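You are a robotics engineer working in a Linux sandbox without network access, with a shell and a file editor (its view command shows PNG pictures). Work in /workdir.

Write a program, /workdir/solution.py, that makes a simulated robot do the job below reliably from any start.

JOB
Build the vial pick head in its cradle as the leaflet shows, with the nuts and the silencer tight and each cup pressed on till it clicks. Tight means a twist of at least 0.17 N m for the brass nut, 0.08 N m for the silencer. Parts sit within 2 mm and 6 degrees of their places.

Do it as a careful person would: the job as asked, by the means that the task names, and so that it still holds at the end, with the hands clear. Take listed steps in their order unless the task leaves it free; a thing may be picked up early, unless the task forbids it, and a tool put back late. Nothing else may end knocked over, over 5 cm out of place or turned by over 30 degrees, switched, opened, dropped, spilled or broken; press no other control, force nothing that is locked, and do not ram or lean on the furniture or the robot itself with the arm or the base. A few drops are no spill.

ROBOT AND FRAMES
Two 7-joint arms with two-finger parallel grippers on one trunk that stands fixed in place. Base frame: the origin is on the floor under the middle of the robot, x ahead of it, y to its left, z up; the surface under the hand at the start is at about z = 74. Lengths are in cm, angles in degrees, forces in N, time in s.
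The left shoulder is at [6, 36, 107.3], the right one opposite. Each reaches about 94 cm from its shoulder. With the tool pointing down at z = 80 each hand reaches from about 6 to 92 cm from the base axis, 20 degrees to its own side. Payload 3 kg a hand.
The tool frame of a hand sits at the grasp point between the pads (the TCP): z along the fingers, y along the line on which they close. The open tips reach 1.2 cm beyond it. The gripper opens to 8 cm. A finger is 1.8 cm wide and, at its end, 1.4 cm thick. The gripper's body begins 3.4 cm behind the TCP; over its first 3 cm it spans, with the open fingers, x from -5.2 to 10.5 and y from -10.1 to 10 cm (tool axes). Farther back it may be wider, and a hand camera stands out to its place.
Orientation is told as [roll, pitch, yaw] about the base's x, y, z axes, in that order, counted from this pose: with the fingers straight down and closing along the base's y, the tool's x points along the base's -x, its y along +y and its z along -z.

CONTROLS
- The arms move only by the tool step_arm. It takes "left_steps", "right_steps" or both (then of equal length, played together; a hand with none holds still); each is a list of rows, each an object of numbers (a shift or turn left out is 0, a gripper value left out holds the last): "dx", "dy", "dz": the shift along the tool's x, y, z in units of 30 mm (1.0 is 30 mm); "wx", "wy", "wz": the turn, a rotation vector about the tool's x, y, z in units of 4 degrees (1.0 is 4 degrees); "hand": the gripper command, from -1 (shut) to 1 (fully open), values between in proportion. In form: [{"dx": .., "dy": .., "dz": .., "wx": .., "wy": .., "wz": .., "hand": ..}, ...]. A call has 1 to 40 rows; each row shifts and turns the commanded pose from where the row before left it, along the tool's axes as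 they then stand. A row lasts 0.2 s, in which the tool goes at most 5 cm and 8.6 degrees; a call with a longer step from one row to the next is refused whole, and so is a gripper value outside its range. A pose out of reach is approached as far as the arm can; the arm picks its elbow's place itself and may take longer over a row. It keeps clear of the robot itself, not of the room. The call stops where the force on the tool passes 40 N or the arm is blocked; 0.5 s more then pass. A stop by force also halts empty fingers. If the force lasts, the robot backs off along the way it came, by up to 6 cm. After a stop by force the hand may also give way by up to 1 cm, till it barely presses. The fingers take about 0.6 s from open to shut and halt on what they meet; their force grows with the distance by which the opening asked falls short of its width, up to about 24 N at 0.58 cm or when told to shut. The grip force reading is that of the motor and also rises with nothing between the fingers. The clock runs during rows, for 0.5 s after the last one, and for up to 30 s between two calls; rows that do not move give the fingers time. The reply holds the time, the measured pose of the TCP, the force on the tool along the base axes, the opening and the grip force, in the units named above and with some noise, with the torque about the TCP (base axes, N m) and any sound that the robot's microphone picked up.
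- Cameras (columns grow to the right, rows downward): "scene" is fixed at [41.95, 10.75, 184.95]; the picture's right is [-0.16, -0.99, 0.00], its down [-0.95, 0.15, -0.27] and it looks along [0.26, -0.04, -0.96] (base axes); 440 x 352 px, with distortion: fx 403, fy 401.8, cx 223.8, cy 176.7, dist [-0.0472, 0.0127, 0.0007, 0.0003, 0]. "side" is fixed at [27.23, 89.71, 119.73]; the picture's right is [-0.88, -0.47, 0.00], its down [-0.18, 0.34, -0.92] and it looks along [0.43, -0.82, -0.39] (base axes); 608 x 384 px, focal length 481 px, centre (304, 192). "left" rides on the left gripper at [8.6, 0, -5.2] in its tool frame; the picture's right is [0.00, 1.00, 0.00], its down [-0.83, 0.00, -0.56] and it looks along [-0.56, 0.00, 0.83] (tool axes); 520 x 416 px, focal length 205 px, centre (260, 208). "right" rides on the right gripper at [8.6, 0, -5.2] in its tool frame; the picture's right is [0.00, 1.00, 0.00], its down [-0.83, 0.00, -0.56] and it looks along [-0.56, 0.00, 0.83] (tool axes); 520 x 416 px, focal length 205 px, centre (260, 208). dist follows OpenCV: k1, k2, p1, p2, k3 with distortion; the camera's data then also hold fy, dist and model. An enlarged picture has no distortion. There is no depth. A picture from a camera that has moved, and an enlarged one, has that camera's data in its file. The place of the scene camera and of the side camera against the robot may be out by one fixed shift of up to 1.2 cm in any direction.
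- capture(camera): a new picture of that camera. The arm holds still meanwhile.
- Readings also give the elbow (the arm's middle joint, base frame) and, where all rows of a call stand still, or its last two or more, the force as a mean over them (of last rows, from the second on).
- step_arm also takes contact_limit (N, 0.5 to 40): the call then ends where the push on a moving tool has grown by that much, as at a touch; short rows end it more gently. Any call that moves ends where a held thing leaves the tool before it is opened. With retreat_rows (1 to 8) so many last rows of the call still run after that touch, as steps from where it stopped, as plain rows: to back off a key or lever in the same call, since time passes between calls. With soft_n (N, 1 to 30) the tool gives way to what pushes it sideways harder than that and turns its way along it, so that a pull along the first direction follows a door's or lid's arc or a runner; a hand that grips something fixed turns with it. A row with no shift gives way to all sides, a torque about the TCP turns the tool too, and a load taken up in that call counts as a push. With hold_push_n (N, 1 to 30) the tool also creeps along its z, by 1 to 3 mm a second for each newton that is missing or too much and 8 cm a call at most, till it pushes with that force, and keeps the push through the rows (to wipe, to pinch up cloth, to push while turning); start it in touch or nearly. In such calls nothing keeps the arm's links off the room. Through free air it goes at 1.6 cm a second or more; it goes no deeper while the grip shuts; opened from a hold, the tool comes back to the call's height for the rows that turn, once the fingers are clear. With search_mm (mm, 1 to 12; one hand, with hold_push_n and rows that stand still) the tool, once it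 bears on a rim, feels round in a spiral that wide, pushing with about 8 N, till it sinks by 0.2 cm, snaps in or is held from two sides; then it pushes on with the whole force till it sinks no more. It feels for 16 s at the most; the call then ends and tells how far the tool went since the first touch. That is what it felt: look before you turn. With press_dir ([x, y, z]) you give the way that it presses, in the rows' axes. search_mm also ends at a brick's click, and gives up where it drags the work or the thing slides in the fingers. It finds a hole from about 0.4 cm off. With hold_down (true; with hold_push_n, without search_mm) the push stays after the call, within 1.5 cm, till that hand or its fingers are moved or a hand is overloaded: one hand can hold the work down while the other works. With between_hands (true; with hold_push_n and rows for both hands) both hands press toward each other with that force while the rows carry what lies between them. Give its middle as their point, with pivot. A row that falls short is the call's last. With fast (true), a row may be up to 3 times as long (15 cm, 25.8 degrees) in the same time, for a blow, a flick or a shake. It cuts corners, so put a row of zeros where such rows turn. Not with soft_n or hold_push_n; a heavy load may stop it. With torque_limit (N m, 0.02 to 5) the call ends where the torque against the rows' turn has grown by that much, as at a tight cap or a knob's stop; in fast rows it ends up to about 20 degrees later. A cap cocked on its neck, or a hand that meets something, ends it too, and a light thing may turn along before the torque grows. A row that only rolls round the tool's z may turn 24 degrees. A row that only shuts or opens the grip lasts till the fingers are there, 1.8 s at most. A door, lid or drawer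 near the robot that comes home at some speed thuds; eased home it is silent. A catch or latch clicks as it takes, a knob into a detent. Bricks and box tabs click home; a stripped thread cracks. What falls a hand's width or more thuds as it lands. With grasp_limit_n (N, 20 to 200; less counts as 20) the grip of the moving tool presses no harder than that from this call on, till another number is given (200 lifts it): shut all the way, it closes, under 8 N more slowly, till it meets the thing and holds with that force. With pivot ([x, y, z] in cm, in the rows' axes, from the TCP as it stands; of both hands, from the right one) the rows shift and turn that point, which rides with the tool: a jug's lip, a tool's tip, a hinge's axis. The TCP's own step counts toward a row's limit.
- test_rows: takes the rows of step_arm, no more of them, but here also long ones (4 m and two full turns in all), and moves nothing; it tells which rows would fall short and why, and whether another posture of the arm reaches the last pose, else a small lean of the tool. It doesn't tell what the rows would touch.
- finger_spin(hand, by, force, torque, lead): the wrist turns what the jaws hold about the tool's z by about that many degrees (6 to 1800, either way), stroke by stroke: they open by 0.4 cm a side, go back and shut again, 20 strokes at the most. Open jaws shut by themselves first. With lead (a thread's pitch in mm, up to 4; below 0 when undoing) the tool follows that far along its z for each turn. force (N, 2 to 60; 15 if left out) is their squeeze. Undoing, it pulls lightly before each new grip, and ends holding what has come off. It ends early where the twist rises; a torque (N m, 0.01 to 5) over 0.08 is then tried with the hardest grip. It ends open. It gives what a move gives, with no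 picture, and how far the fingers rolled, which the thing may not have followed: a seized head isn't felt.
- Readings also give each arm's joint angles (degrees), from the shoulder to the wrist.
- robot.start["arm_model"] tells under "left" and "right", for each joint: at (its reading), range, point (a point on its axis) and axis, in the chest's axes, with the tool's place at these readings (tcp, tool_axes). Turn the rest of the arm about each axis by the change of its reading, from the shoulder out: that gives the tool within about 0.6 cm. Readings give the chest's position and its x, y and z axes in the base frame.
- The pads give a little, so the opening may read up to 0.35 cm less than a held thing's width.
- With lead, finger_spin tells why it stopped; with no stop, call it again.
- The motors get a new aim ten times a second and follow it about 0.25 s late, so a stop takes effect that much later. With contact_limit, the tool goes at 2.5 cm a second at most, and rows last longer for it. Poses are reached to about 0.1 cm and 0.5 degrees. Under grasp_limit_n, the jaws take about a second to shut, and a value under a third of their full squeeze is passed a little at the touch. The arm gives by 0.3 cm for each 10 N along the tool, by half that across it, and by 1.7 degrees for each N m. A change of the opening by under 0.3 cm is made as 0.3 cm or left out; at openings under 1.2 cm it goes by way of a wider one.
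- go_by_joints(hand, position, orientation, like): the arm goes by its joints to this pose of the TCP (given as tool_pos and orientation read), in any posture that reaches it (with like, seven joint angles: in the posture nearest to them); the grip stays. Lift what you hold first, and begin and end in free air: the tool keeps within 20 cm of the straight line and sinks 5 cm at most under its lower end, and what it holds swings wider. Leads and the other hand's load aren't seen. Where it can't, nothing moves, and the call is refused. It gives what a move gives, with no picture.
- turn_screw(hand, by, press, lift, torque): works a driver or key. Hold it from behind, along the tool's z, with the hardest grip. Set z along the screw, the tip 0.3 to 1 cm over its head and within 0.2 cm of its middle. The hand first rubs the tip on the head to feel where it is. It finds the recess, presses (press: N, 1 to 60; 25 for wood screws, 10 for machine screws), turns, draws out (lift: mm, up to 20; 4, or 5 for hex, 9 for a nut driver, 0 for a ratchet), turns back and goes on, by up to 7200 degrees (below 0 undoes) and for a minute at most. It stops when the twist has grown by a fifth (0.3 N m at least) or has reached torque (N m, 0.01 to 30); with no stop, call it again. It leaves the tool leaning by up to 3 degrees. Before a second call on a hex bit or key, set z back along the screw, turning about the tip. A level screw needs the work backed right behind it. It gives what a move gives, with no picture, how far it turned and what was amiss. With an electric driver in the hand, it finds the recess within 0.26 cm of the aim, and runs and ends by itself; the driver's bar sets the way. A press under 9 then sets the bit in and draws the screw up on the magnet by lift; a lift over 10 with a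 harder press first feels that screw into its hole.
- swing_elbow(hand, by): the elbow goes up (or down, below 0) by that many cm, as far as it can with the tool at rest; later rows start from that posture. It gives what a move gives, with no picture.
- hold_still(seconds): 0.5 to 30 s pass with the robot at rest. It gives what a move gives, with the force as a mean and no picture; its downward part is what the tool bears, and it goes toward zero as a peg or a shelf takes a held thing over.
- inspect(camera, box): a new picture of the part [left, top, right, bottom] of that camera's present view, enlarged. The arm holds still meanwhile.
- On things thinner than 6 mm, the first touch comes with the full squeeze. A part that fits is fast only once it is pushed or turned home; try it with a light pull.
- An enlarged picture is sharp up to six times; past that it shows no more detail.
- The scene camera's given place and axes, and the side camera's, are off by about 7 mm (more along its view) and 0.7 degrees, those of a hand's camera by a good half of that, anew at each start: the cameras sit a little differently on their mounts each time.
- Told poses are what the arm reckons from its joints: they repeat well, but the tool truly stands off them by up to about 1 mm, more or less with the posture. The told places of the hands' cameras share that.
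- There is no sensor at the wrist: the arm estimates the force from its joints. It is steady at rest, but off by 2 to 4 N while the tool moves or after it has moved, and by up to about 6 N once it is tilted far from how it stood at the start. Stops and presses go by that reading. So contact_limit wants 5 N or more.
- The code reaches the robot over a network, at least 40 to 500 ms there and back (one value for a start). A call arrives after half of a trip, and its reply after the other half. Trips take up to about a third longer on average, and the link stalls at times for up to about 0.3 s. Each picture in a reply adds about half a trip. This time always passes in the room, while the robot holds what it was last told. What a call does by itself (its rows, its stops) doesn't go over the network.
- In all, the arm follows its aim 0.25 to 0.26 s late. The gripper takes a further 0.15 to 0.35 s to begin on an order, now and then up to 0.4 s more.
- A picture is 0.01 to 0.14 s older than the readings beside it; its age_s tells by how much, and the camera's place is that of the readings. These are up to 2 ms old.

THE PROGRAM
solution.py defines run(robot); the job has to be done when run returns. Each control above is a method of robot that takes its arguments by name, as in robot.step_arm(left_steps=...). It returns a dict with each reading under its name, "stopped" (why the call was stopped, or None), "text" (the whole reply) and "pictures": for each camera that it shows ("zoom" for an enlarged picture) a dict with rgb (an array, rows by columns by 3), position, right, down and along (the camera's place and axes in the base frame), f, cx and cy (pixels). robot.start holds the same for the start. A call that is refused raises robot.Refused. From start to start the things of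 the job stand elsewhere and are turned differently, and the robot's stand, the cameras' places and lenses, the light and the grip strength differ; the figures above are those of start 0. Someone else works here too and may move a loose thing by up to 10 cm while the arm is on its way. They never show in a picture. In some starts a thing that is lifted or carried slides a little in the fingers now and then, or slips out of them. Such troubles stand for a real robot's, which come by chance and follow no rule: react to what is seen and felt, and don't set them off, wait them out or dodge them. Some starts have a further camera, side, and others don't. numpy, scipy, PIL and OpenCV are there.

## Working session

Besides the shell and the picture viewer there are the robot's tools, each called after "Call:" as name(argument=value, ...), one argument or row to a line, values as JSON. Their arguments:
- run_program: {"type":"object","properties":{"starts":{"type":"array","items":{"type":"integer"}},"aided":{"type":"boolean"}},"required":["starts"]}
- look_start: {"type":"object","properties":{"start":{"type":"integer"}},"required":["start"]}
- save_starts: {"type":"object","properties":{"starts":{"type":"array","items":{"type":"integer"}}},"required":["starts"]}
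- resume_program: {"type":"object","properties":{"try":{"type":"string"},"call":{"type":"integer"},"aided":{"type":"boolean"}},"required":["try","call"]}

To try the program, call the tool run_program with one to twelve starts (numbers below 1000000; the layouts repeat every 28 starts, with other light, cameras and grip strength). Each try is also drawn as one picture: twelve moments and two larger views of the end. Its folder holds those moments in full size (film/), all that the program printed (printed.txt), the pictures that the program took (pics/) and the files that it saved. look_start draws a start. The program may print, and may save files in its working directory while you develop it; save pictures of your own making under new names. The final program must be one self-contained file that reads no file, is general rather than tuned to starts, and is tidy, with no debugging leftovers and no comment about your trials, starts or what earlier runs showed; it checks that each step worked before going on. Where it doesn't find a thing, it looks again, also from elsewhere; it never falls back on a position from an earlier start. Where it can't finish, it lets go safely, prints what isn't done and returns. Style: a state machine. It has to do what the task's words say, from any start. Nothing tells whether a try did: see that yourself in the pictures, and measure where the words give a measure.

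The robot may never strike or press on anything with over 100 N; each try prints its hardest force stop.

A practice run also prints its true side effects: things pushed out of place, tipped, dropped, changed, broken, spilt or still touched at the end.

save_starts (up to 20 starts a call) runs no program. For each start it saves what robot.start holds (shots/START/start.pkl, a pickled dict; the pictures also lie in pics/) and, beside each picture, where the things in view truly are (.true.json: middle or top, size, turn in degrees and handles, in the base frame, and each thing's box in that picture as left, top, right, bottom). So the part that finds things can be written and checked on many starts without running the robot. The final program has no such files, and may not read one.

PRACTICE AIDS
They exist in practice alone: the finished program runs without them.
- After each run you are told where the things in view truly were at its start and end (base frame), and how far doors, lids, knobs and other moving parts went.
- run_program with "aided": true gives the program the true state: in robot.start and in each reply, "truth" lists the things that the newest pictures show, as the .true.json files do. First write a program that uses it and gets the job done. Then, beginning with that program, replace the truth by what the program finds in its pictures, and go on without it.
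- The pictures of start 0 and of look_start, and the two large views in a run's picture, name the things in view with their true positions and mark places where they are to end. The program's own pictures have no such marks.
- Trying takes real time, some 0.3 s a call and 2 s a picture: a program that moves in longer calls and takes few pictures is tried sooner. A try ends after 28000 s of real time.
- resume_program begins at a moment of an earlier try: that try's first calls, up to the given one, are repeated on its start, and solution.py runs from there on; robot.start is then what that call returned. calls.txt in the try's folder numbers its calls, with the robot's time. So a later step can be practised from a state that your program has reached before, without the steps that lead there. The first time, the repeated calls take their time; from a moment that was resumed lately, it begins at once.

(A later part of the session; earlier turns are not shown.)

View /workdir/dev/m.png

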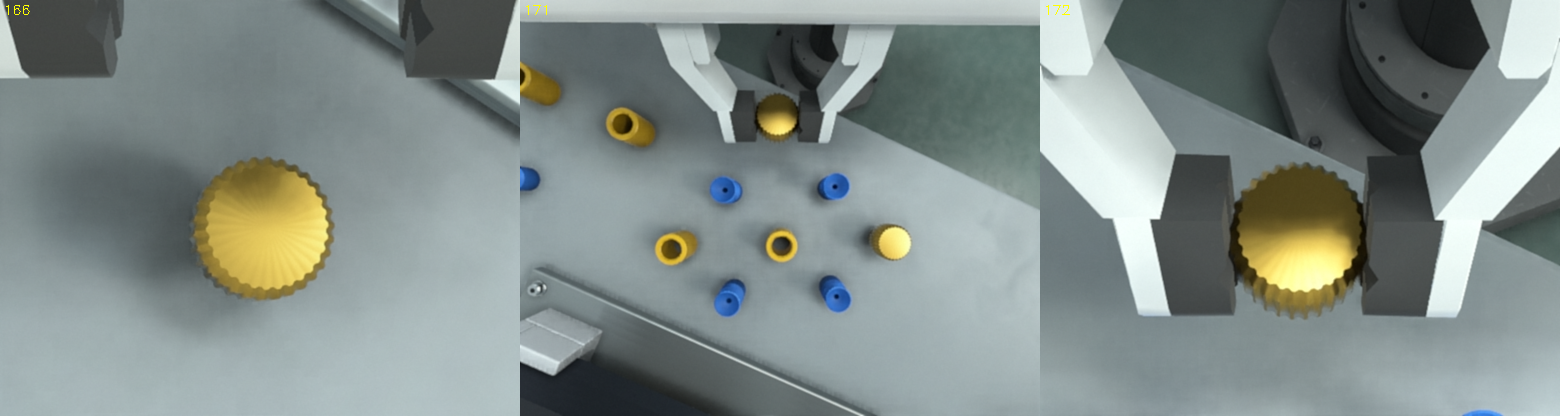

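```bash
cd /workdir/dev; wc -l src/*; cat src/10_head.py src/20_vision.py
```

```text
  289 src/10_head.py
  469 src/20_vision.py
  270 src/30_hand.py
  130 src/40_bench.py
  429 src/50_cell.py
  368 src/60_job.py
 1955 total
"""Builds the vial pick head in its cradle, in the order of the leaflet.

Each hand camera is first calibrated on the manifold's holes. The parts are then found by colour and
measured by fitting their known outlines to the pictures. A part that the fitting hand cannot reach
upright is fetched by the other hand and stood on the bench where both reach it.
Lengths are in cm, angles in degrees, forces in N, twists in N m.
"""
from collections import Counter
from dataclasses import dataclass, replace
from enum import Enum, auto
from itertools import islice, product

import cv2
import numpy as np
from scipy import ndimage
from scipy.optimize import least_squares, minimize
from scipy.spatial.transform import Rotation

UP = np.array([0.0, 0.0, 1.0])

# The robot.
TOOL_DOWN = np.diag([-1.0, 1.0, -1.0])
CAMERA_AXES = np.array([[0, 1, 0], [-0.8269, 0, -0.5623], [-0.5623, 0, 0.8269]]).T
CAMERA_PLACE = np.array([8.63, 0.0, -5.15])
CAMERA_F, CAMERA_SIZE = 204.6, np.array([520, 416])
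WRIST_REACH, WRIST_BACK, WRIST_ASIDE = 71.75, 20.7, 8.8
STEEPEST_PITCH = 52
BENCH_GUESS, BENCH_EDGE = 74.0, 53.5

# The manifold: distances along it from its middle hole toward the port, heights over its top.
MANIFOLD_HEIGHT = 4.58
STEM_HOLES = (5.0, 2.5, 0.0, -2.5, -5.0)
STUDS = (9.0, -9.0)
PORT = 13.4
HOLE_RADIUS = 0.49
PLATE_TOP, STUD_TOP, BARB_FOOT, STEM_TOP = 1.4, 2.5, 3.2, 4.0
CRADLE_MIDDLE, CRADLE_TOP, CRADLE_SIZE = 2.3, -4.2, np.array([31.6, 10.0, 0.3])

# The keeper plate, the rack and the leaflet.
PLATE_SIZE = np.array([20.8, 3.4, 1.0])
RACK_SIZE, RACK_STATIONS = np.array([23.0, 5.0, 1.6]), (9.5, 5.7, 1.9, -1.9, -5.7, -9.5)
LEAFLET_LEAN, LEAFLET_WIDTH, LEAFLET_HEIGHT = 20.0, 38.0, 28.0


class Trouble(Exception):
    """A step did not work and has to be tried again."""


# ---------------------------------------------------------------- geometry

def unit(v):
    return np.asarray(v, float) / np.linalg.norm(v)


def turn(vector):
    return Rotation.from_rotvec(np.array(vector, float), degrees=True).as_matrix()


def heading(v):
    return np.degrees(np.arctan2(v[1], v[0]))


def wrapped(angle):
    return (angle + 180) % 360 - 180


def bearing(angle):
    return np.array([np.cos(np.radians(angle)), np.sin(np.radians(angle)), 0.0])


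def level_gap(a, b):
    return float(np.hypot(a[0] - b[0], a[1] - b[1]))


def at_height(p, z):
    return np.array([p[0], p[1], z], float)


def angle_between(a, b):
    return float(np.degrees(np.arctan2(np.linalg.norm(np.cross(a, b)), np.dot(a, b))))


def swing(a, b):
    """The shortest turn from direction a to direction b, as a rotation vector."""
    axis = np.cross(a, b)
    size = np.linalg.norm(axis)
    return axis / size * angle_between(a, b) if size > 1e-9 else np.zeros(3)


def tool_axes(yaw, lean=(0.0, 0.0, 0.0)):
    """The tool pointing down, turned by yaw and then leant by a level rotation vector."""
    return turn(lean) @ turn(UP * yaw) @ TOOL_DOWN


def pitched_axes(yaw, pitch, roll=0.0):
    """The tool pointing down, turned by yaw and then pitched so that its camera rises."""
    return tool_axes(yaw) @ turn([0, pitch, 0]) @ turn([roll, 0, 0])


def yaw_and_lean(axes):
    lean = swing(-UP, axes[:, 2])
    return heading(-(turn(-lean) @ axes)[:, 0]), lean


def frame_about(axis):
    """Right-handed axes whose third is the given direction."""
    first = unit(np.cross([0.0, 1.0, 0.0] if abs(axis[1]) < 0.9 else [1.0, 0.0, 0.0], axis))
    return np.column_stack([first, np.cross(axis, first), axis])


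def ring(count):
    angle = np.linspace(0, 2 * np.pi, count, endpoint=False)
    return np.column_stack([np.cos(angle), np.sin(angle), np.zeros(count)])


def corners(low, high):
    return np.array(np.meshgrid(*zip(low, high))).reshape(3, -1).T


def around(points, margin):
    return corners(np.min(points, axis=0) - margin, np.max(points, axis=0) + margin)


def gaps_to_path(points, start, end):
    """The level distances of points from the straight way between two places."""
    way, offsets = (end - start)[:2], (points - start)[:, :2]
    share = np.clip(offsets @ way / max(way @ way, 1e-9), 0, 1)
    return np.linalg.norm(offsets - share[:, None] * way, axis=1)


def block_points(origin, along, low, high, spacing=0.7):
    """Points on the top and the sides of an upright block, given in the frame of a level direction."""
    ticks = [np.linspace(a, b, int(np.ceil((b - a) / spacing)) + 1) for a, b in zip(low, high)]
    grid = np.array(np.meshgrid(*ticks)).reshape(3, -1).T
    skin = np.isclose(grid, high).any(1) | np.isclose(grid[:, :2], low[:2]).any(1)
    return origin + grid[skin] @ np.array([along, np.cross(UP, along), UP])


# ---------------------------------------------------------------- parts

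@dataclass(frozen=True)
class Shape:
    """A round part: its profile as (radius, height) from the foot up, and how it is seen and held.

    `fallen` lists the tilts at which it rests when not upright; from the tilt `steady` it rights itself.
    """
    name: str
    profile: tuple
    grip_height: float
    grip_width: float
    tint: tuple = None
    bore: tuple = None
    spigot: float = 0.0
    round_from: float = 0.0
    soft: bool = False
    fallen: tuple = ()
    steady: float = 0.0

    @property
    def height(self):
        return self.profile[-1][1]


YELLOW, BLUE = (0.0, 1.0, -1.0), (-1.0, 0.0, 1.0)
STEM = Shape('stem', ((0.38, 0), (0.46, 0.12), (0.46, 1.4), (0.9, 1.4), (0.9, 1.8), (0.6, 1.8), (0.6, 4.48),
                      (0.48, 4.6), (0.25, 4.6), (0.25, 4.85), (0.32, 4.95), (0.32, 5.15), (0.2, 5.4)),
             3.7, 1.2, bore=(0.13, 5.4), spigot=1.2, fallen=(96.4,), steady=3.5)
SILENCER = Shape('silencer', ((0.48, 0), (0.48, 0.6), (1.05, 0.6), (1.05, 1.39), (0.95, 1.4), (0.95, 4.1), (0.78, 4.3)),
                 3.6, 1.9, spigot=0.6, round_from=1.4, fallen=(89, 180), steady=4.0)
NUT = Shape('nut', ((0.63, 0), (0.63, 1.1), (1.0, 1.1), (1.1, 1.2), (1.1, 1.95), (0.95, 2.1)),
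            1.75, 2.2, YELLOW, fallen=(69, 90, 180), steady=13.0)
SPACER = Shape('spacer', ((0.9, 0), (0.95, 0.05), (0.95, 1.75), (0.9, 1.8)),
               1.5, 1.9, YELLOW, fallen=(90,), steady=25.0)
CUP = Shape('cup', ((0.79, 0), (0.79, 0.9), (0.5, 1.1), (0.77, 1.33), (0.5, 1.6), (0.77, 2.0), (0.77, 2.05)),
            1.55, 1.58, BLUE, soft=True, fallen=(90, 180), steady=20.0)
STUD = Shape('stud', ((0.29, 0), (0.29, 0.85), (0.19, 1.1)), 0.6, 0.6)
PLATE = Shape('keeper plate', ((1.7, 0),), 0.0, 3.4)
SEAL_HEIGHT, HEXAGON_HEIGHT = 0.65, 1.0  # the black seal of a stem and the black hexagon of the silencer


@dataclass(eq=False)
class Part:
    """A round part somewhere: the middle of its foot and its axis.

    Its lowest `sunk` cm are hidden, and `pinch` tells along which direction and by what share it is squashed.
    """
    shape: Shape
    foot: np.ndarray
    axis: np.ndarray
    sunk: float = 0.0
    pinch: tuple = (0.0, 0.0, 0.0)

    @property
    def frame(self):
        squash = np.outer(self.pinch, self.pinch) / max(np.linalg.norm(self.pinch), 1e-9)
        return (np.eye(3) - squash) @ frame_about(self.axis)

    def point(self, height):
        return self.foot + self.axis * height

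    @property
    def middle(self):
        return self.point(self.shape.height / 2)

    @property
    def tilt(self):
        return angle_between(self.axis, UP)

    @property
    def upright(self):
        return self.tilt < 20

    @property
    def ground(self):
        """The place on which it rests."""
        return at_height(self.middle, self.skin()[:, 2].min())

    def span(self, direction):
        """Its width between fingers that close along that direction."""
        return self.shape.height if abs(self.axis @ direction) > 0.7 else self.shape.grip_width

    def moved(self, axes, origin):
        """The part given in a frame, told in the frame around that."""
        return replace(self, foot=axes @ self.foot + origin, axis=axes @ self.axis, pinch=axes @ self.pinch)

    def seen_from(self, axes, origin):
        return self.moved(axes.T, -axes.T @ origin)

    def skin(self):
        circle = ring(12) @ self.frame.T
        return np.vstack([self.point(z) + r * circle for r, z in self.shape.profile])


def resting(shape, ground, axis=UP):
    """A part with this axis that rests on that place."""
    part = Part(shape, np.zeros(3), axis)
    return replace(part, foot=ground - part.ground)


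def tilted(tilt, toward):
    return turn(tilt * bearing(toward + 90)) @ UP


def fallen_poses(shape, ground):
    """The poses in which a part may have come to rest on a place. A spacer's two ends are alike."""
    headings = range(90, 271 if shape is SPACER else 450, 12 if shape.height > 3 else 30)
    return [resting(shape, ground, tilted(tilt, angle))
            for tilt in shape.fallen for angle in (headings if tilt < 180 else (0,))]


@dataclass(eq=False)
class Bar:
    """A long flat thing: the middle of its top and the direction of its length."""
    top: np.ndarray
    along: np.ndarray

    def point(self, along, across=0.0, up=0.0):
        return self.top + along * self.along + across * np.cross(UP, self.along) + up * UP

    def moved(self, axes, origin):
        return replace(self, top=axes @ self.top + origin, along=axes @ self.along)

    def seen_from(self, axes, origin):
        return self.moved(axes.T, -axes.T @ origin)

    def covers(self, place, size):
        offset = place - self.top
        return abs(offset @ self.along) < size[0] / 2 and abs(offset @ np.cross(UP, self.along)) < size[1] / 2

    def skin(self, size):
        return block_points(self.top, self.along, -size * [0.5, 0.5, 1], size * [0.5, 0.5, 0])


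class Plate(Bar):
    """The keeper plate."""
    shape, sunk = PLATE, 0.0

    @property
    def foot(self):
        return self.top - PLATE_SIZE[2] * UP

    ground = foot

    def span(self, _):
        return PLATE_SIZE[1]

    def skin(self, size=PLATE_SIZE):
        return super().skin(size)


# ---------------------------------------------------------------- pictures

WEAK_FIT, GOOD_FIT, SURE_FIT = 0.35, 0.55, 0.9


class View:
    """A hand camera's picture with the pose of the tool at that moment."""

    def __init__(self, picture, tool_pos, mount, width, load=None):
        self.rgb = np.asarray(picture['rgb'], np.float32)
        self.f, self.centre = picture['f'], np.array([picture['cx'], picture['cy']])
        self.size = np.array(self.rgb.shape[1::-1])
        told = np.column_stack([picture['right'], picture['down'], picture['along']])
        self.tool_axes = Rotation.from_matrix(told @ CAMERA_AXES.T).as_matrix()
        self.tool_pos, self.width, self.load = np.array(tool_pos, float), width, load
        self.remount(mount)

    def remount(self, mount):
        self.pos, self.axes = camera_pose(self.tool_pos, self.tool_axes, mount)

    def project(self, points):
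        local = (np.asarray(points) - self.pos) @ self.axes
        return self.centre + self.f * local[..., :2] / np.maximum(local[..., 2:], 0.1)

    def on_level(self, pixels, z):
        """Where the rays of these pixels meet the level plane at height z."""
        pixels = np.asarray(pixels, float)
        rays = np.concatenate([(pixels - self.centre) / self.f, np.ones_like(pixels[..., :1])], -1) @ self.axes.T
        return self.pos + rays * ((z - self.pos[2]) / np.minimum(rays[..., 2:], -1e-3))

    def scale(self, point):
        """Pixels per cm at that point."""
        return self.f / max((point - self.pos) @ self.axes[:, 2], 1.0)

    def shows(self, pixels, border=1.0):
        return ((pixels > border) & (pixels < self.size - border)).all(-1)

    def sees(self, point):
        """Tells whether a point lies well within the picture and clear of the hand."""
        pixel = self.project(point)
        clear = cv2.erode(self.clear_of_hand(), np.ones((21, 21), np.uint8))
        return bool(self.shows(pixel, 20) and clear[int(pixel[1]), int(pixel[0])])

    def screened(self, place, points):
        """Tells whether the line of sight to a place passes by one of these points."""
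        sight = unit(place - self.pos)
        nearer = points[(points - place) @ sight < 0.5]
        return np.linalg.norm(np.cross(nearer - place, sight), axis=1).min(initial=9) < 0.7

    @property
    def grey(self):
        return self.rgb.mean(2)

    def balanced(self):
        """The picture with the bench, which is most of its paler half, made neutral grey."""
        pixels = self.rgb[::4, ::4].reshape(-1, 3)
        pale = pixels[pixels.min(1) >= 0.8 * np.percentile(pixels.min(1), 75)]
        return self.rgb / np.maximum(np.median(pale, axis=0), 1.0)

    def behind_hand(self, points):
        """Tells for each point whether the hand stands between it and the camera."""
        eye, local = (self.pos - self.tool_pos) @ self.tool_axes, (points - self.tool_pos) @ self.tool_axes
        boxes = np.array(finger_boxes(self.width - 0.06) + [PALM_BOX])
        shares = (boxes[None] - eye) / (local - eye + 1e-9)[:, None, None]
        enter, leave = shares.min(2).max(2), shares.max(2).min(2)
        return ((enter < leave) & (enter < 1.0) & (leave > 0)).any(1)

    def clear_of_hand(self):
        """The pixels that the gripper's body, its fingers and their load do not cover."""
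        mask = np.ones(self.rgb.shape[:2], np.uint8)
        boxes = [around(box, 0.15) @ self.tool_axes.T + self.tool_pos for box in finger_boxes(self.width) + [PALM_BOX]]
        for box in boxes + ([around(self.load.skin(), 0.2)] if self.load else []):
            cv2.fillConvexPoly(mask, cv2.convexHull(self.project(box).astype(np.int32)), 0)
        return mask


def camera_pose(pos, axes, mount):
    """The camera's place and axes for a pose of the tool and a mounting error (shift, turn)."""
    told = axes @ CAMERA_AXES
    return pos + axes @ CAMERA_PLACE + told @ mount[:3], told @ turn(mount[3:6])


def sample(image, pixels):
    return ndimage.map_coordinates(image, [pixels[..., 1] - 0.5, pixels[..., 0] - 0.5], order=1, mode='nearest')


class Plan:
    """A picture redrawn as seen from straight above, true to scale at one height."""

    def __init__(self, view, z, low, high, step):
        self.low, self.step, self.z = np.array(low[:2], float), step, z
        shape = np.ceil((np.array(high[:2]) - self.low) / step).astype(int)
        pixels = view.project(self.point(np.moveaxis(np.indices(shape[::-1])[::-1], 0, -1)))
        maps = (pixels - 0.5).astype(np.float32)
        self.rgb = cv2.remap(view.balanced().astype(np.float32), maps, None, cv2.INTER_LINEAR)
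        self.valid = view.shows(pixels) & (cv2.remap(view.clear_of_hand(), maps, None, cv2.INTER_NEAREST) > 0)
        self.grey = self.rgb.mean(2)

    def point(self, cell):
        flat = self.low + np.asarray(cell, float) * self.step
        return np.concatenate([flat, np.full_like(flat[..., :1], self.z)], -1)
< truncated lines 400-488 >
...3).astype(np.float32), (0, 0), 1.0)
        slope = np.hypot(*np.gradient(light)) / self.step * ndimage.binary_erosion(self.valid, iterations=4)
        score = cv2.GaussianBlur(slope / (slope + 0.5), (0, 0), 0.7 / self.step)
        peaks = (score > 0.28) & (score == ndimage.maximum_filter(score, int(2.5 / self.step)))
        return self.point(np.argwhere(peaks)[np.argsort(-score[peaks]), ::-1])


def steepest(values, offsets, blur):
    """For each row of samples: the offset at which it rises most steeply, and how steeply."""
    slope = np.maximum(ndimage.gaussian_filter1d(values, blur, axis=-1, order=1, mode='nearest'), 0)
    peak = slope.argmax(-1)[..., None]
    weight = slope ** 3 * (np.abs(np.arange(len(offsets)) - peak) <= 2 * blur) + 1e-30
    return (weight * offsets).sum(-1) / weight.sum(-1), slope.max(-1)


def fit_hole(view, centre, radius):
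    """The middle of the dark round hole next to a given point, in the level plane through it, or None."""
    spokes, image = ring(48), view.grey
    reach = radius + np.linspace(-0.45, 0.45, 41) * radius
    for _ in range(3):
        pixels = view.project(centre + spokes[:, None] * reach[:, None])
        if not view.shows(pixels).all():
            return None
        edge, _ = steepest(sample(image, pixels), reach, 3)
        terms = spokes + UP
        fit = least_squares(lambda q: terms @ q - edge, [0, 0, radius], loss='cauchy', f_scale=0.03 * radius)
        centre = centre + at_height(fit.x, 0)
    round_enough = np.percentile(np.abs(fit.fun), 75) < 0.06 * radius and abs(fit.x[2] / radius - 1) < 0.2
    return centre if round_enough else None


def row_of_spots(spots, stations, slack):
    """The bar on which the most spots lie at the given stations, with the spot for each station met."""
    best = (None, {})
    for i, first in enumerate(spots):
        for second in spots[:i]:
            if abs(level_gap(first, second) - abs(stations[1] - stations[0])) > slack:
                continue
            for along in (unit(second - first), unit(first - second)):
                for station in stations:
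                    bar = Bar(first - station * along, along)
                    for _ in range(2):
                        gaps = np.linalg.norm(spots - np.array([bar.point(s) for s in stations])[:, None], axis=2)
                        met = {s: spots[g.argmin()] for s, g in zip(stations, gaps) if g.min() < slack + 0.07 * abs(s)}
                        bar = bar_through(met) if len(met) > 1 else bar
                    if len(met) > len(best[1]):
                        best = (bar, met)
    return best


def bar_through(points):
    """The bar that passes best through points given by their stations along it."""
    stations, places = np.array(list(points)), np.array(list(points.values()))
    along = unit(at_height((stations - stations.mean()) @ (places - places.mean(0)), 0))
    return Bar(places.mean(0) - stations.mean() * along, along)


def plate_marks():
    """Points on the edges of the plate's top, their tangents and points inside of them."""
    sides = [(0, side, station) for side in (-1.7, 1.7) for station in np.arange(-10, 10.1, 0.25)]
    points, tangents, inner = [np.array(sides)], [np.tile(UP, (len(sides), 1))], [np.array(sides) * UP]
    circle = ring(28)[:, ::-1]
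    for station in STEM_HOLES + STUDS:
        points.append((0.38 if station in STUDS else 0.635) * circle + station * UP)
        tangents.append(np.cross([1, 0, 0], circle))
        inner.append(np.tile(station * UP, (len(circle), 1)))
    return points, tangents, inner


def round_marks(part, view):
    """Points that may lie on a round part's outline, their tangents, points inside of them, and its silhouette."""
    frame, profile = part.frame, [p for p in part.shape.profile if p[1] >= part.shape.round_from]
    eye = np.linalg.solve(frame, view.pos - part.foot)
    points, tangents, inner = [], [], []
    for radius, z in profile:
        circle = ring(max(12, int(radius * 70)))
        points.append(radius * circle + z * UP)
        tangents.append(np.cross(UP, circle))
        inner.append(np.tile(z * UP, (len(circle), 1)))
    circles = [view.project(part.foot + p @ frame.T) for p in points]
    mask = np.zeros(view.rgb.shape[:2], np.uint8)
    for (r0, z0), (r1, z1), pair in zip(profile, profile[1:], zip(circles, circles[1:])):
        hull = cv2.convexHull(np.clip((np.vstack(pair) - 0.5) * 16, -1e5, 1e5).astype(np.int32))
        cv2.fillConvexPoly(mask, hull, 1, shift=4)
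        if z1 - z0 < 0.15:
            continue
        graze = (r0 + (r1 - r0) * (eye[2] - z0) / (z1 - z0)) / max(np.hypot(eye[0], eye[1]), 1e-6)
        share = np.linspace(0.1, 0.9, max(2, int((z1 - z0) / 0.1)))[:, None]
        for side in (-1, 1) if abs(graze) < 1 else ():
            spoke = bearing(heading(eye) + side * np.degrees(np.arccos(graze)))
            low, high = r0 * spoke + z0 * UP, r1 * spoke + z1 * UP
            points.append(low + share * (high - low))
            tangents.append(np.tile(unit(high - low), (len(share), 1)))
            inner.append((z0 + share * (z1 - z0)) * UP)
    return points, tangents, inner, mask


def outline(part, view):
    """Points of the part's outline in its own frame, their outward normals in the picture, and which rim its bore."""
    frame, shape = part.frame, part.shape
    if shape is PLATE:
        (points, tangents, inner), mask = plate_marks(), np.zeros((2, 2))
    else:
        points, tangents, inner, mask = round_marks(part, view)
    count = sum(len(p) for p in points)
    if shape.bore and (view.pos - part.point(shape.bore[1])) @ part.axis > 1:
        points.append(shape.bore[0] * ring(40) + shape.bore[1] * UP)
        tangents.append(np.cross(UP, ring(40)))
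        inner.append(np.tile(shape.bore[1] * UP, (40, 1)))
    points, tangents, inner = np.vstack(points), np.vstack(tangents), np.vstack(inner)
    pixels, ahead, within = (view.project(part.foot + p @ frame.T) for p in (points, points + 0.01 * tangents, inner))
    normals = (ahead - pixels)[:, ::-1] * [1, -1]
    normals /= np.linalg.norm(normals, axis=1, keepdims=True) + 1e-12
    normals *= np.sign(((pixels - within) * normals).sum(1, keepdims=True))
    on_bore = np.arange(len(points)) >= count
    outside = sample(mask.astype(np.float32), pixels + 1.3 * normals) < 0.3
    keep = (outside | on_bore) & view.shows(pixels, 4) & ~view.behind_hand(part.foot + points @ frame.T)
    if part.sunk:
        keep &= points[:, 2] >= part.sunk
    return points[keep], normals[keep], on_bore[keep]


class Edges:
    """The slopes of a picture in which a part's outline stands out."""

    def __init__(self, view, shape):
        self.view, self.tinted, image = view, shape.tint is not None, view.balanced()
        layers = [-(image @ shape.tint)] if self.tinted else [image.mean(2), 2 * (image @ YELLOW)]
        layers = [cv2.GaussianBlur(layer.astype(np.float32), (0, 0), 1.3) for layer in layers]
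        self.slopes = [np.gradient(layer)[::-1] for layer in layers]
        self.faint = 0.012 if self.tinted else 0.006

    def across(self, pixels, normals, on_bore):
        """How strongly the picture changes along the normals, one row for each outline point."""
        slope = [sample(x, pixels) * normals[:, :1] + sample(y, pixels) * normals[:, 1:] for x, y in self.slopes]
        if self.tinted:
            return np.maximum(slope[0], 0)
        return np.where(on_bore[:, None], np.maximum(slope[0], 0), np.hypot(*slope))

    def likely(self, strength):
        return strength / (strength + 2 * self.faint)

    def support(self, part):
        """How well the part's outline lies on edges."""
        points, normals, on_bore = outline(part, self.view)
        pixels = self.view.project(part.foot + points @ part.frame.T)
        return self.likely(self.across(pixels[:, None], normals, on_bore)).sum() / max(len(points), 100)


def shift_to_match(part, view, edges, reach):
    """The shift in the picture at which the part's outline meets the most edges."""
    points, normals, on_bore = (a[::2] for a in outline(part, view))
    if len(points) < 10:
        return np.zeros(2)
    pixels = view.project(part.foot + points @ part.frame.T)
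    reach = reach * view.scale(part.middle)
    ticks = np.arange(-reach, reach + 1, max(2.0, reach / 25))
    shifts = np.array(np.meshgrid(ticks, ticks)).reshape(2, -1).T
    weight = np.where(on_bore, 2.0, 1.0)
    return shifts[(weight @ edges.likely(edges.across(pixels[:, None] + shifts, normals, on_bore))).argmax()]


def fit_part(guess, views, loose, lean=0.01, reach=0.0, slide=UP):
    """Fits a part's outline to pictures; returns the part and the share of its outline that was found.

    `loose` tells how far the guess may be out along the base axes (or, as a matrix, along its columns) and
    `lean` how far its axis may be. With `reach` the part is first sought that far off in the last picture,
    in the plane whose normal is `slide`.
    """
    edges = [Edges(view, guess.shape) for view in views]
    spread = np.diag(loose) if np.ndim(loose) == 1 else np.asarray(loose)
    start, pivot = frame_about(guess.axis), guess.shape.grip_height * UP

    def pose(q):
        frame = start @ turn([q[3], q[4], 0])
        return guess.foot + start @ pivot + q[:3] - frame @ pivot, frame

    def part_at(q):
        foot, frame = pose(q)
        return replace(guess, foot=foot, axis=frame[:, 2])

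    q = np.zeros(6)
    if reach:
        view = views[-1]
        pixel = view.project(guess.middle) + shift_to_match(guess, view, edges[-1], reach)
        ray = view.axes @ np.append((pixel - view.centre) / view.f, 1.0)
        q[:3] = view.pos + ray * ((guess.middle - view.pos) @ slide) / (ray @ slide) - guess.middle
    for window in (0.16, 0.09, 0.06):
        part, marks, total = part_at(q), [], 0
        for view, edge in zip(views, edges):
            points, normals, on_bore = outline(part, view)
            if len(points) < 10:
                return guess, 0.0
            world = part.foot + points @ part.frame.T
            pixels, scale = view.project(world), view.scale(part.middle)
            steps = np.arange(-1, 1.01, 0.05) * max(window * scale, 3.0)
            strength = edge.across(pixels[:, None] + steps[:, None] * normals[:, None], normals, on_bore)
            peak = (strength * (1 - 0.5 * (steps / steps[-1]) ** 2)).argmax(1)
            weight = strength ** 4 * (np.abs(steps - steps[peak][:, None]) <= 2.0) + 1e-30
            found = pixels + normals * ((weight * steps).sum(1) / weight.sum(1))[:, None]
            best = strength[np.arange(len(peak)), peak]
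            good = (best > edge.faint) & (peak > 0) & (peak < len(steps) - 1)
            own = (world - part.foot) @ pose(q)[1]
            marks.append((view, own[good], normals[good], found[good], scale, np.sqrt(edge.likely(best[good]))))
            total += len(points)

        def misfit(q):
            foot, frame = pose(q)
            return np.concatenate([(((view.project(foot + own @ frame.T) - found) * normals).sum(1) + q[5]) / scale
                                   for view, own, normals, found, scale, _ in marks])

        def cost(q):
            miss = misfit(q) / 0.02
            robust = np.sign(miss) * np.sqrt(np.log1p(miss ** 2)) * np.concatenate([m[5] for m in marks])
            return np.concatenate([0.5 * robust, np.linalg.solve(spread, q[:3]), q[3:5] / lean, q[5:] / 0.5])

        q = least_squares(cost, q, x_scale=[0.1, 0.1, 0.1, *np.minimum(lean, (3, 3)), 1], max_nfev=25).x
    slack = max(0.035, 1.2 / min(m[4] for m in marks))
    clearness = np.minimum(np.concatenate([mark[5] for mark in marks]) ** 2 / 0.6, 1)
    return part_at(q), float(clearness[np.abs(misfit(q)) < slack].sum() / total)


def shows_hexagon(silencer, view):
    """Tells whether the silencer's black hexagon is where this pose has it."""
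    front = unit(np.cross(silencer.axis, np.cross(view.pos - silencer.foot, silencer.axis)))
    hexagon, body = (view.project(silencer.point(np.linspace(low, high, 11)[:, None]) + front)
                     for low, high in ((HEXAGON_HEIGHT - 0.25, HEXAGON_HEIGHT + 0.25), (2.2, 3.8)))
    return sample(view.grey, hexagon).min() < 0.42 * sample(view.grey, body).min()


def fit_lying_stem(view, ground, reach):
    """Fits a stem that lies next to a place. Its sides are faint, so it is placed by its black seal."""
    guess = resting(STEM, ground, tilted(STEM.fallen[0], 0))
    plan = Plan(view, guess.point(SEAL_HEIGHT)[2], ground - reach - 6, ground + reach + 6, 0.06)
    likeness, seal, toward = plan.best_stem()
    if likeness < 1.9:
        return guess, 0.0
    axes = [tilted(STEM.fallen[0], toward + off) for off in range(-12, 13, 2)]
    stem = max((Part(STEM, seal - SEAL_HEIGHT * axis, axis) for axis in axes), key=Edges(view, STEM).support)
    part, share = fit_part(stem, [view], (0.06, 0.06, 0.03), np.array([1.5, 0.5]))
    return part, share + 0.3


def fit_resting(guess, view, reach):
    """Fits a part that rests on something; one that lies may also be turned a little."""
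    if abs(guess.axis[2]) > 0.9:
        return fit_part(guess, [view], (1, 1, 0.03), reach=reach)
    if guess.shape is STEM:
        return fit_lying_stem(view, guess.ground, reach)
    part, share = fit_part(guess, [view], (1, 1, 0.05), np.array([10.0, 1.5]), reach)
    return part, share - 0.35 * (part.shape is SILENCER and not shows_hexagon(part, view))


def recognise(view, shapes, ground, reach):
    """The part of one of these shapes that rests next to a place, and how well it fits."""
    fits = [fit_resting(resting(shape, ground), view, reach) for shape in shapes]
    if max(share for _, share in fits) < SURE_FIT:
        poses = [pose for shape in shapes for pose in fallen_poses(shape, ground)[:1 if shape is STEM else None]]
        fits += [(part, share - 0.05) for part, share in (fit_resting(pose, view, reach) for pose in poses)]
    return max(fits, key=lambda fit: fit[1])


def coloured_patches(view, z):
    """The yellow and the blue patches that would have a part's size at height z, as (tint, pixel)."""
    image, clear = view.balanced(), view.clear_of_hand()
    image = cv2.GaussianBlur(image.astype(np.float32), (0, 0), 0.8)
    light = image.mean(2) + 0.12
    found = []
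    for tint, limit in ((YELLOW, 0.34), (BLUE, 0.5)):
        mask = (image @ tint / light > limit) & (clear > 0)
        labels = ndimage.label(ndimage.binary_fill_holes(mask))[0]
        for label, box in enumerate(ndimage.find_objects(labels), 1):
            patch = labels[box] == label
            pixel = np.array(ndimage.center_of_mass(patch))[::-1] + [box[1].start + 0.5, box[0].start + 0.5]
            place = view.on_level(pixel, z)
            area = patch.sum() / view.scale(place) ** 2 * (unit(place - view.pos) @ view.axes[:, 2])
            if 1.3 < area < 12 and level_gap(place, view.pos) < 60:
                found.append((tint, pixel))
    return found
```

```bash
cd /workdir/dev; cat src/30_hand.py
```

```text
# ---------------------------------------------------------------- the arms

def finger_boxes(width):
    """The room that the fingers take, as (low, high) corners in the tool's frame."""
    steps = ((0.9, 0.0, 1.45, -0.6, 1.15), (1.05, 0.5, 2.1, -1.5, -0.6), (1.05, 0.9, 2.7, -3.4, -1.5))
    return [((-x, min(side * (width / 2 + a), side * (width / 2 + b)), z0),
             (x, max(side * (width / 2 + a), side * (width / 2 + b)), z1))
            for x, a, b, z0, z1 in steps for side in (-1, 1)]


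HOVER, LEEWAY = 4.5, 1.2  # how far from a part the hand stops to look, and how much wider than it the jaws open
PALM_BOX = ((-2.5, -10, -4.5), (2.5, 10, -3.3))
BODY_BOXES = [((-2.2, -10.3, -6.0), (2.2, 10.3, -3.4)), ((-3.0, -10.3, -15.0), (3.0, 10.3, -6.0)),
              ((-5.2, -1.8, -8.3), (-2.2, 1.8, -4.6)), ((7.7, -1.5, -8.3), (11.1, 1.5, -4.9)),
              ((2.2, -0.6, -10.5), (8.0, 0.6, -6.6)), ((-4.4, -4.4, -24.0), (4.4, 4.4, -10.5))]


def body_depth(axes):
    """How far the gripper's body reaches below the tool's middle."""
    return -min((corners(low, high) @ axes[2]).min() for low, high in BODY_BOXES)


def tip_depth(axes):
    """How far the fingertips reach below the tool's middle."""
    return np.abs(axes[2]) @ (0.9, 2.5, 1.2)


def release_pitch(held):
    """For a part held so: the tool's pitch for setting it down, its tilt at rest and how far it has to rock there."""
    if abs(held.axis[1]) > 0.7:
        return 0.0, 90, 0.0
    lean = np.degrees(np.arctan2(held.axis[0], -held.axis[2]))
    for tilt, slack, height in ((0, held.shape.steady, -held.foot @ held.axis), (90, 25, 1.6), (-90, 25, 1.6)):
        camera_down = 35 + np.degrees(np.arcsin((height - 2.0) / 11.5))
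        pitch = np.clip(wrapped(lean - tilt), -camera_down, STEEPEST_PITCH)
        if (rock := abs(wrapped(lean - tilt) - pitch)) <= slack:
            return pitch, abs(tilt), rock
    return wrapped(lean - 180), 180, 0.0


class Hand:
    """One arm with its gripper and its camera."""

    def __init__(self, robot, name, readings):
        self.robot, self.name, self.readings = robot, name, readings
        self.side = 1 if name == 'left' else -1
        shoulder = np.array(robot.start['arm_model'][name]['point'][0])
        self.shoulder = np.array(readings['chest position']) + shoulder @ np.array(readings['chest axes'])
        self.plain_joints = list(readings[name + '_joint angles'])
        self.mount = np.zeros(6)
        self.manifold = None
        self.held, self.span, self.taken_at = None, 0.0, None
        self.sounds = ''

    @property
    def pos(self):
        return np.array(self.readings[self.name + '_tool_pos'], float)

    @property
    def axes(self):
        angles = self.readings[self.name + '_orientation']
        return Rotation.from_euler('xyz', angles, degrees=True).as_matrix() @ TOOL_DOWN

    @property
    def width(self):
        return float(self.readings[self.name + '_gripper_width'])

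    @property
    def wound_up(self):
        """Tells whether the arm is so far from its plain posture that the elbow may swing out on a straight way."""
        joints = self.readings[self.name + '_joint angles']
        return max(abs(joints[2]), abs(joints[4])) > 45 or joints[5] < -10

    @property
    def carried(self):
        """The held part in the base frame."""
        return self.held.moved(self.axes, self.pos)

    def wrist(self, pos, axes):
        """Where the wrist is when the arm stretches toward this pose."""
        back = pos - WRIST_BACK * axes[:, 2]
        inward = self.shoulder - back
        return back + WRIST_ASIDE * unit(inward - (inward @ axes[:, 2]) * axes[:, 2])

    def spare_reach(self, pos, axes=TOOL_DOWN):
        return WRIST_REACH - np.linalg.norm(self.wrist(pos, axes) - self.shoulder)

    def within_reach(self, pos, axes=TOOL_DOWN, spare=3.0):
        """That place, drawn toward the shoulder as far as is needed to reach it with ease."""
        pos = np.array(pos, float)
        for _ in range(3):
            pos += unit(at_height(self.shoulder - pos, 0)) * max(0.0, spare - self.spare_reach(pos, axes))
        return pos

    def unwrap(self, yaw, pos):
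        """That yaw as the last joint reaches it at this place."""
        middle = heading(pos - self.shoulder) - 45 * self.side
        return middle + wrapped(yaw - middle)

    def spare_turn(self, yaw, pos):
        return 164 - abs(self.unwrap(yaw, pos) - heading(pos - self.shoulder) + 45 * self.side)

    def call(self, control, **arguments):
        try:
            reply = getattr(self.robot, control)(**arguments)
        except self.robot.Refused as refusal:
            raise Trouble(f'{control} was refused: {refusal}') from refusal
        self.readings.update(reply)
        self.sounds += str(reply.get('heard', ''))
        return reply

    def play(self, rows, **options):
        for first in range(0, len(rows), 40):
            reply = self.call('step_arm', **{self.name + '_steps': rows[first:first + 40]}, **options)
            if reply['stopped']:
                break
        return reply

    def rows(self, poses, pace):
        """Rows along straight lines through the poses, easing in and out at each."""
        rows, pos, axes = [], self.pos, self.axes
        for end_pos, end_axes in poses:
            (yaw0, lean0), (yaw1, lean1) = yaw_and_lean(axes), yaw_and_lean(end_axes)
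            yaw0, yaw1, start = self.unwrap(yaw0, pos), self.unwrap(yaw1, end_pos), pos
            upright = max(np.linalg.norm(lean0), np.linalg.norm(lean1)) < 2
            need = max(np.linalg.norm(end_pos - pos) / pace,
                       (abs(yaw1 - yaw0) + np.linalg.norm(lean1 - lean0)) / (8.0 if upright else 7.0))
            speeds = np.ones(max(1, int(np.ceil(need))))
            if need > 1:
                speeds = np.concatenate([[0.5], speeds, [0.3]])
            for share in np.cumsum(speeds) / speeds.sum():
                next_pos = start + share * (end_pos - start)
                next_axes = tool_axes(yaw0 + share * (yaw1 - yaw0), lean0 + share * (lean1 - lean0))
                spin = Rotation.from_matrix(axes.T @ next_axes).as_rotvec(degrees=True)
                step = np.concatenate([axes.T @ (next_pos - pos) / 3, spin / 4])
                rows.append(dict(zip(('dx', 'dy', 'dz', 'wx', 'wy', 'wz'), step.tolist())))
                pos, axes = next_pos, next_axes
            rows.append({'dz': 0.0})
        return rows[:-1]

    def go(self, *poses, width=None, pace=None):
        """Moves through free air, and checks that the tool got there."""
        rows = self.rows(poses, pace or (2.5 if self.held else 4.0))
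        if width is not None:
            rows[0]['hand'] = width / 4 - 1
        for _ in range(2):
            stopped = self.play(rows)['stopped']
            if stopped:
                raise Trouble(f'the {self.name} arm was stopped: {stopped}')
            twist = Rotation.from_matrix(self.axes.T @ poses[-1][1]).magnitude()
            if np.linalg.norm(self.pos - poses[-1][0]) < 0.6 and np.degrees(twist) < 2.5:
                return
            rows = self.rows(poses[-1:], 2.0)
        raise Trouble(f'the {self.name} arm fell short of its aim')

    def travel(self, pos, axes, over, width=None):
        """Goes to a pose by rising, crossing no lower than `over`, and sinking."""
        poses = []
        if self.pos[2] < over - 0.3:
            poses.append((self.within_reach(at_height(self.pos, over), self.axes, 0.0), self.axes))
        if pos[2] < over - 0.3:
            poses.append((self.within_reach(at_height(pos, over), axes, 0.0), axes))
        self.go(*poses, (pos, axes), width=width)

    def retire(self, over):
        """Rises, and goes back beside the trunk by the joints, which brings the elbow on top again."""
        home, yaw = self.shoulder + (34, 4 * self.side, -6), -25 * self.side
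        if np.linalg.norm(self.pos - home) < 2:
            return
        if self.pos[2] < over - 0.3:
            self.go((self.within_reach(at_height(self.pos, over), self.axes, 0.0), self.axes))
        try:
            self.call('go_by_joints', hand=self.name, position=home.tolist(), orientation=[0, 0, yaw],
                      like=self.plain_joints)
        except Trouble:
            self.go((home, tool_axes(yaw)))
        if np.linalg.norm(self.pos - home) > 2:
            raise Trouble(f'the {self.name} arm did not get out of the way')

    def align(self, pos, axes, point=(0.0, 0.0, 0.0), slack=0.06):
        """Corrects the pose till a point of the tool's frame is over its place."""
        aim = pos + axes @ point
        for _ in range(4):
            miss = aim - self.pos - self.axes @ point
            twisted = np.degrees(Rotation.from_matrix(self.axes.T @ axes).magnitude()) > 0.4
            if np.hypot(miss[0], miss[1]) < slack and abs(miss[2]) < 0.15 and not twisted:
                break
            end = axes if twisted else self.axes
            if self.play(self.rows([(aim - end @ point, end)], 1.0))['stopped']:
                raise Trouble(f'the {self.name} hand met something while lining up')

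    def feel(self, *places, force=8.0, pace=0.5):
        """Moves through these places till the tool meets that force; tells whether it did."""
        rows = self.rows([(place, self.axes) for place in places], pace)
        return bool(self.play(rows, contact_limit=force)['stopped'])

    def feel_for_hole(self):
        """Presses the held part down and feels round for its way in."""
        self.play([{'dz': 0.0}] * 2, hold_push_n=10, search_mm=4, press_dir=(-self.axes[2]).tolist())

    def grip(self, width, gently=False):
        for _ in range(3):
            if not self.play([{'hand': width / 4 - 1}], grasp_limit_n=20 if gently else 200)['stopped']:
                break

    def wring(self, angle):
        """Turns what stands between the open fingers slowly on by that angle, or till they slip on it."""
        self.play([{'wz': -angle / 16}] * 4)
        self.grip(0.0)
        self.play([{'wz': angle / 48}] * 12 + [{'wz': 0.0}])

    def lift(self, height):
        """Lifts what has just been gripped, and checks that it came along."""
        self.play(self.rows([(self.pos + height * UP, self.axes)], 0.8))
        if not self.holds(self.held.shape):
            self.settle()
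        if not self.holds(self.held.shape):
            raise Trouble(f'the {self.held.shape.name} did not come up with the {self.name} hand')

    def holds(self, shape):
        squeezed = self.readings[self.name + '_grip_force'] > 1.2
        return squeezed and -0.25 < self.span - self.width < (0.9 if shape.soft else 0.45)

    def let_go(self):
        self.held = None
        self.grip(self.span + LEEWAY)
        self.go((self.within_reach(self.pos - 3.5 * self.axes[:, 2], self.axes, 0.0), self.axes), pace=1.5)

    def settle(self):
        self.call('hold_still', seconds=0.5)

    def look(self, points=None):
        """A picture, enlarged to these points if any are given."""
        if points is None:
            picture = self.robot.capture(camera=self.name)['pictures'][self.name]
        else:
            pos, axes = camera_pose(self.pos, self.axes, self.mount)
            local = (np.asarray(points) - pos) @ axes
            pixels = CAMERA_SIZE / 2 + CAMERA_F * local[:, :2] / np.maximum(local[:, 2:], 1.0)
            low, high = np.clip(pixels.min(0), 0, CAMERA_SIZE), np.clip(pixels.max(0), 0, CAMERA_SIZE)
            size = CAMERA_SIZE * max(((high - low) / CAMERA_SIZE).max(), 0.17)
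            low = np.clip((low + high - size) / 2, 0, CAMERA_SIZE - size)
            box = [int(round(v)) for v in (*low, *(low + size))]
            picture = self.robot.inspect(camera=self.name, box=box)['pictures']['zoom']
        return View(picture, self.pos, self.mount, self.width, self.held and self.carried)

    def look_at(self, part, margin):
        return self.look(around(part.skin(), margin))

    def load_size(self, axes):
        """How far the fingers and their load reach below and around the tool's middle as it turns to these axes."""
        if self.held is None:
            return 1.5, 4.0
        if self.held.shape is PLATE:
            return 2.0, PLATE_SIZE[0] / 2
        return max(1.5, -(self.held.skin() @ np.column_stack([self.axes[2], axes[2]])).min()), 4.0

    def room(self, pos, axes, width, obstacles, bench):
        """How far the hand stays from the obstacles, and its body from the bench, in this pose and on the way in."""
        low, high = np.array(finger_boxes(width) + BODY_BOXES).transpose(1, 0, 2)
        low[:, 2] -= 2.0
        middle, half = (low + high) / 2, (high - low) / 2
        local = (obstacles - pos) @ axes
        near = local[(np.abs(local - [3, 0, -12]) < [10, 12, 15]).all(1)]
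        outside = np.abs(near[:, None] - middle) - half
        gaps = np.linalg.norm(np.maximum(outside, 0), axis=2) + np.minimum(outside.max(2), 0)
        wrist = self.wrist(pos, axes)
        return min(gaps.min(initial=2.0), np.linalg.norm(obstacles - wrist, axis=1).min(initial=99) - 6.5,
                   pos[2] - body_depth(axes) - bench, wrist[2] - 6.5 - bench)
```

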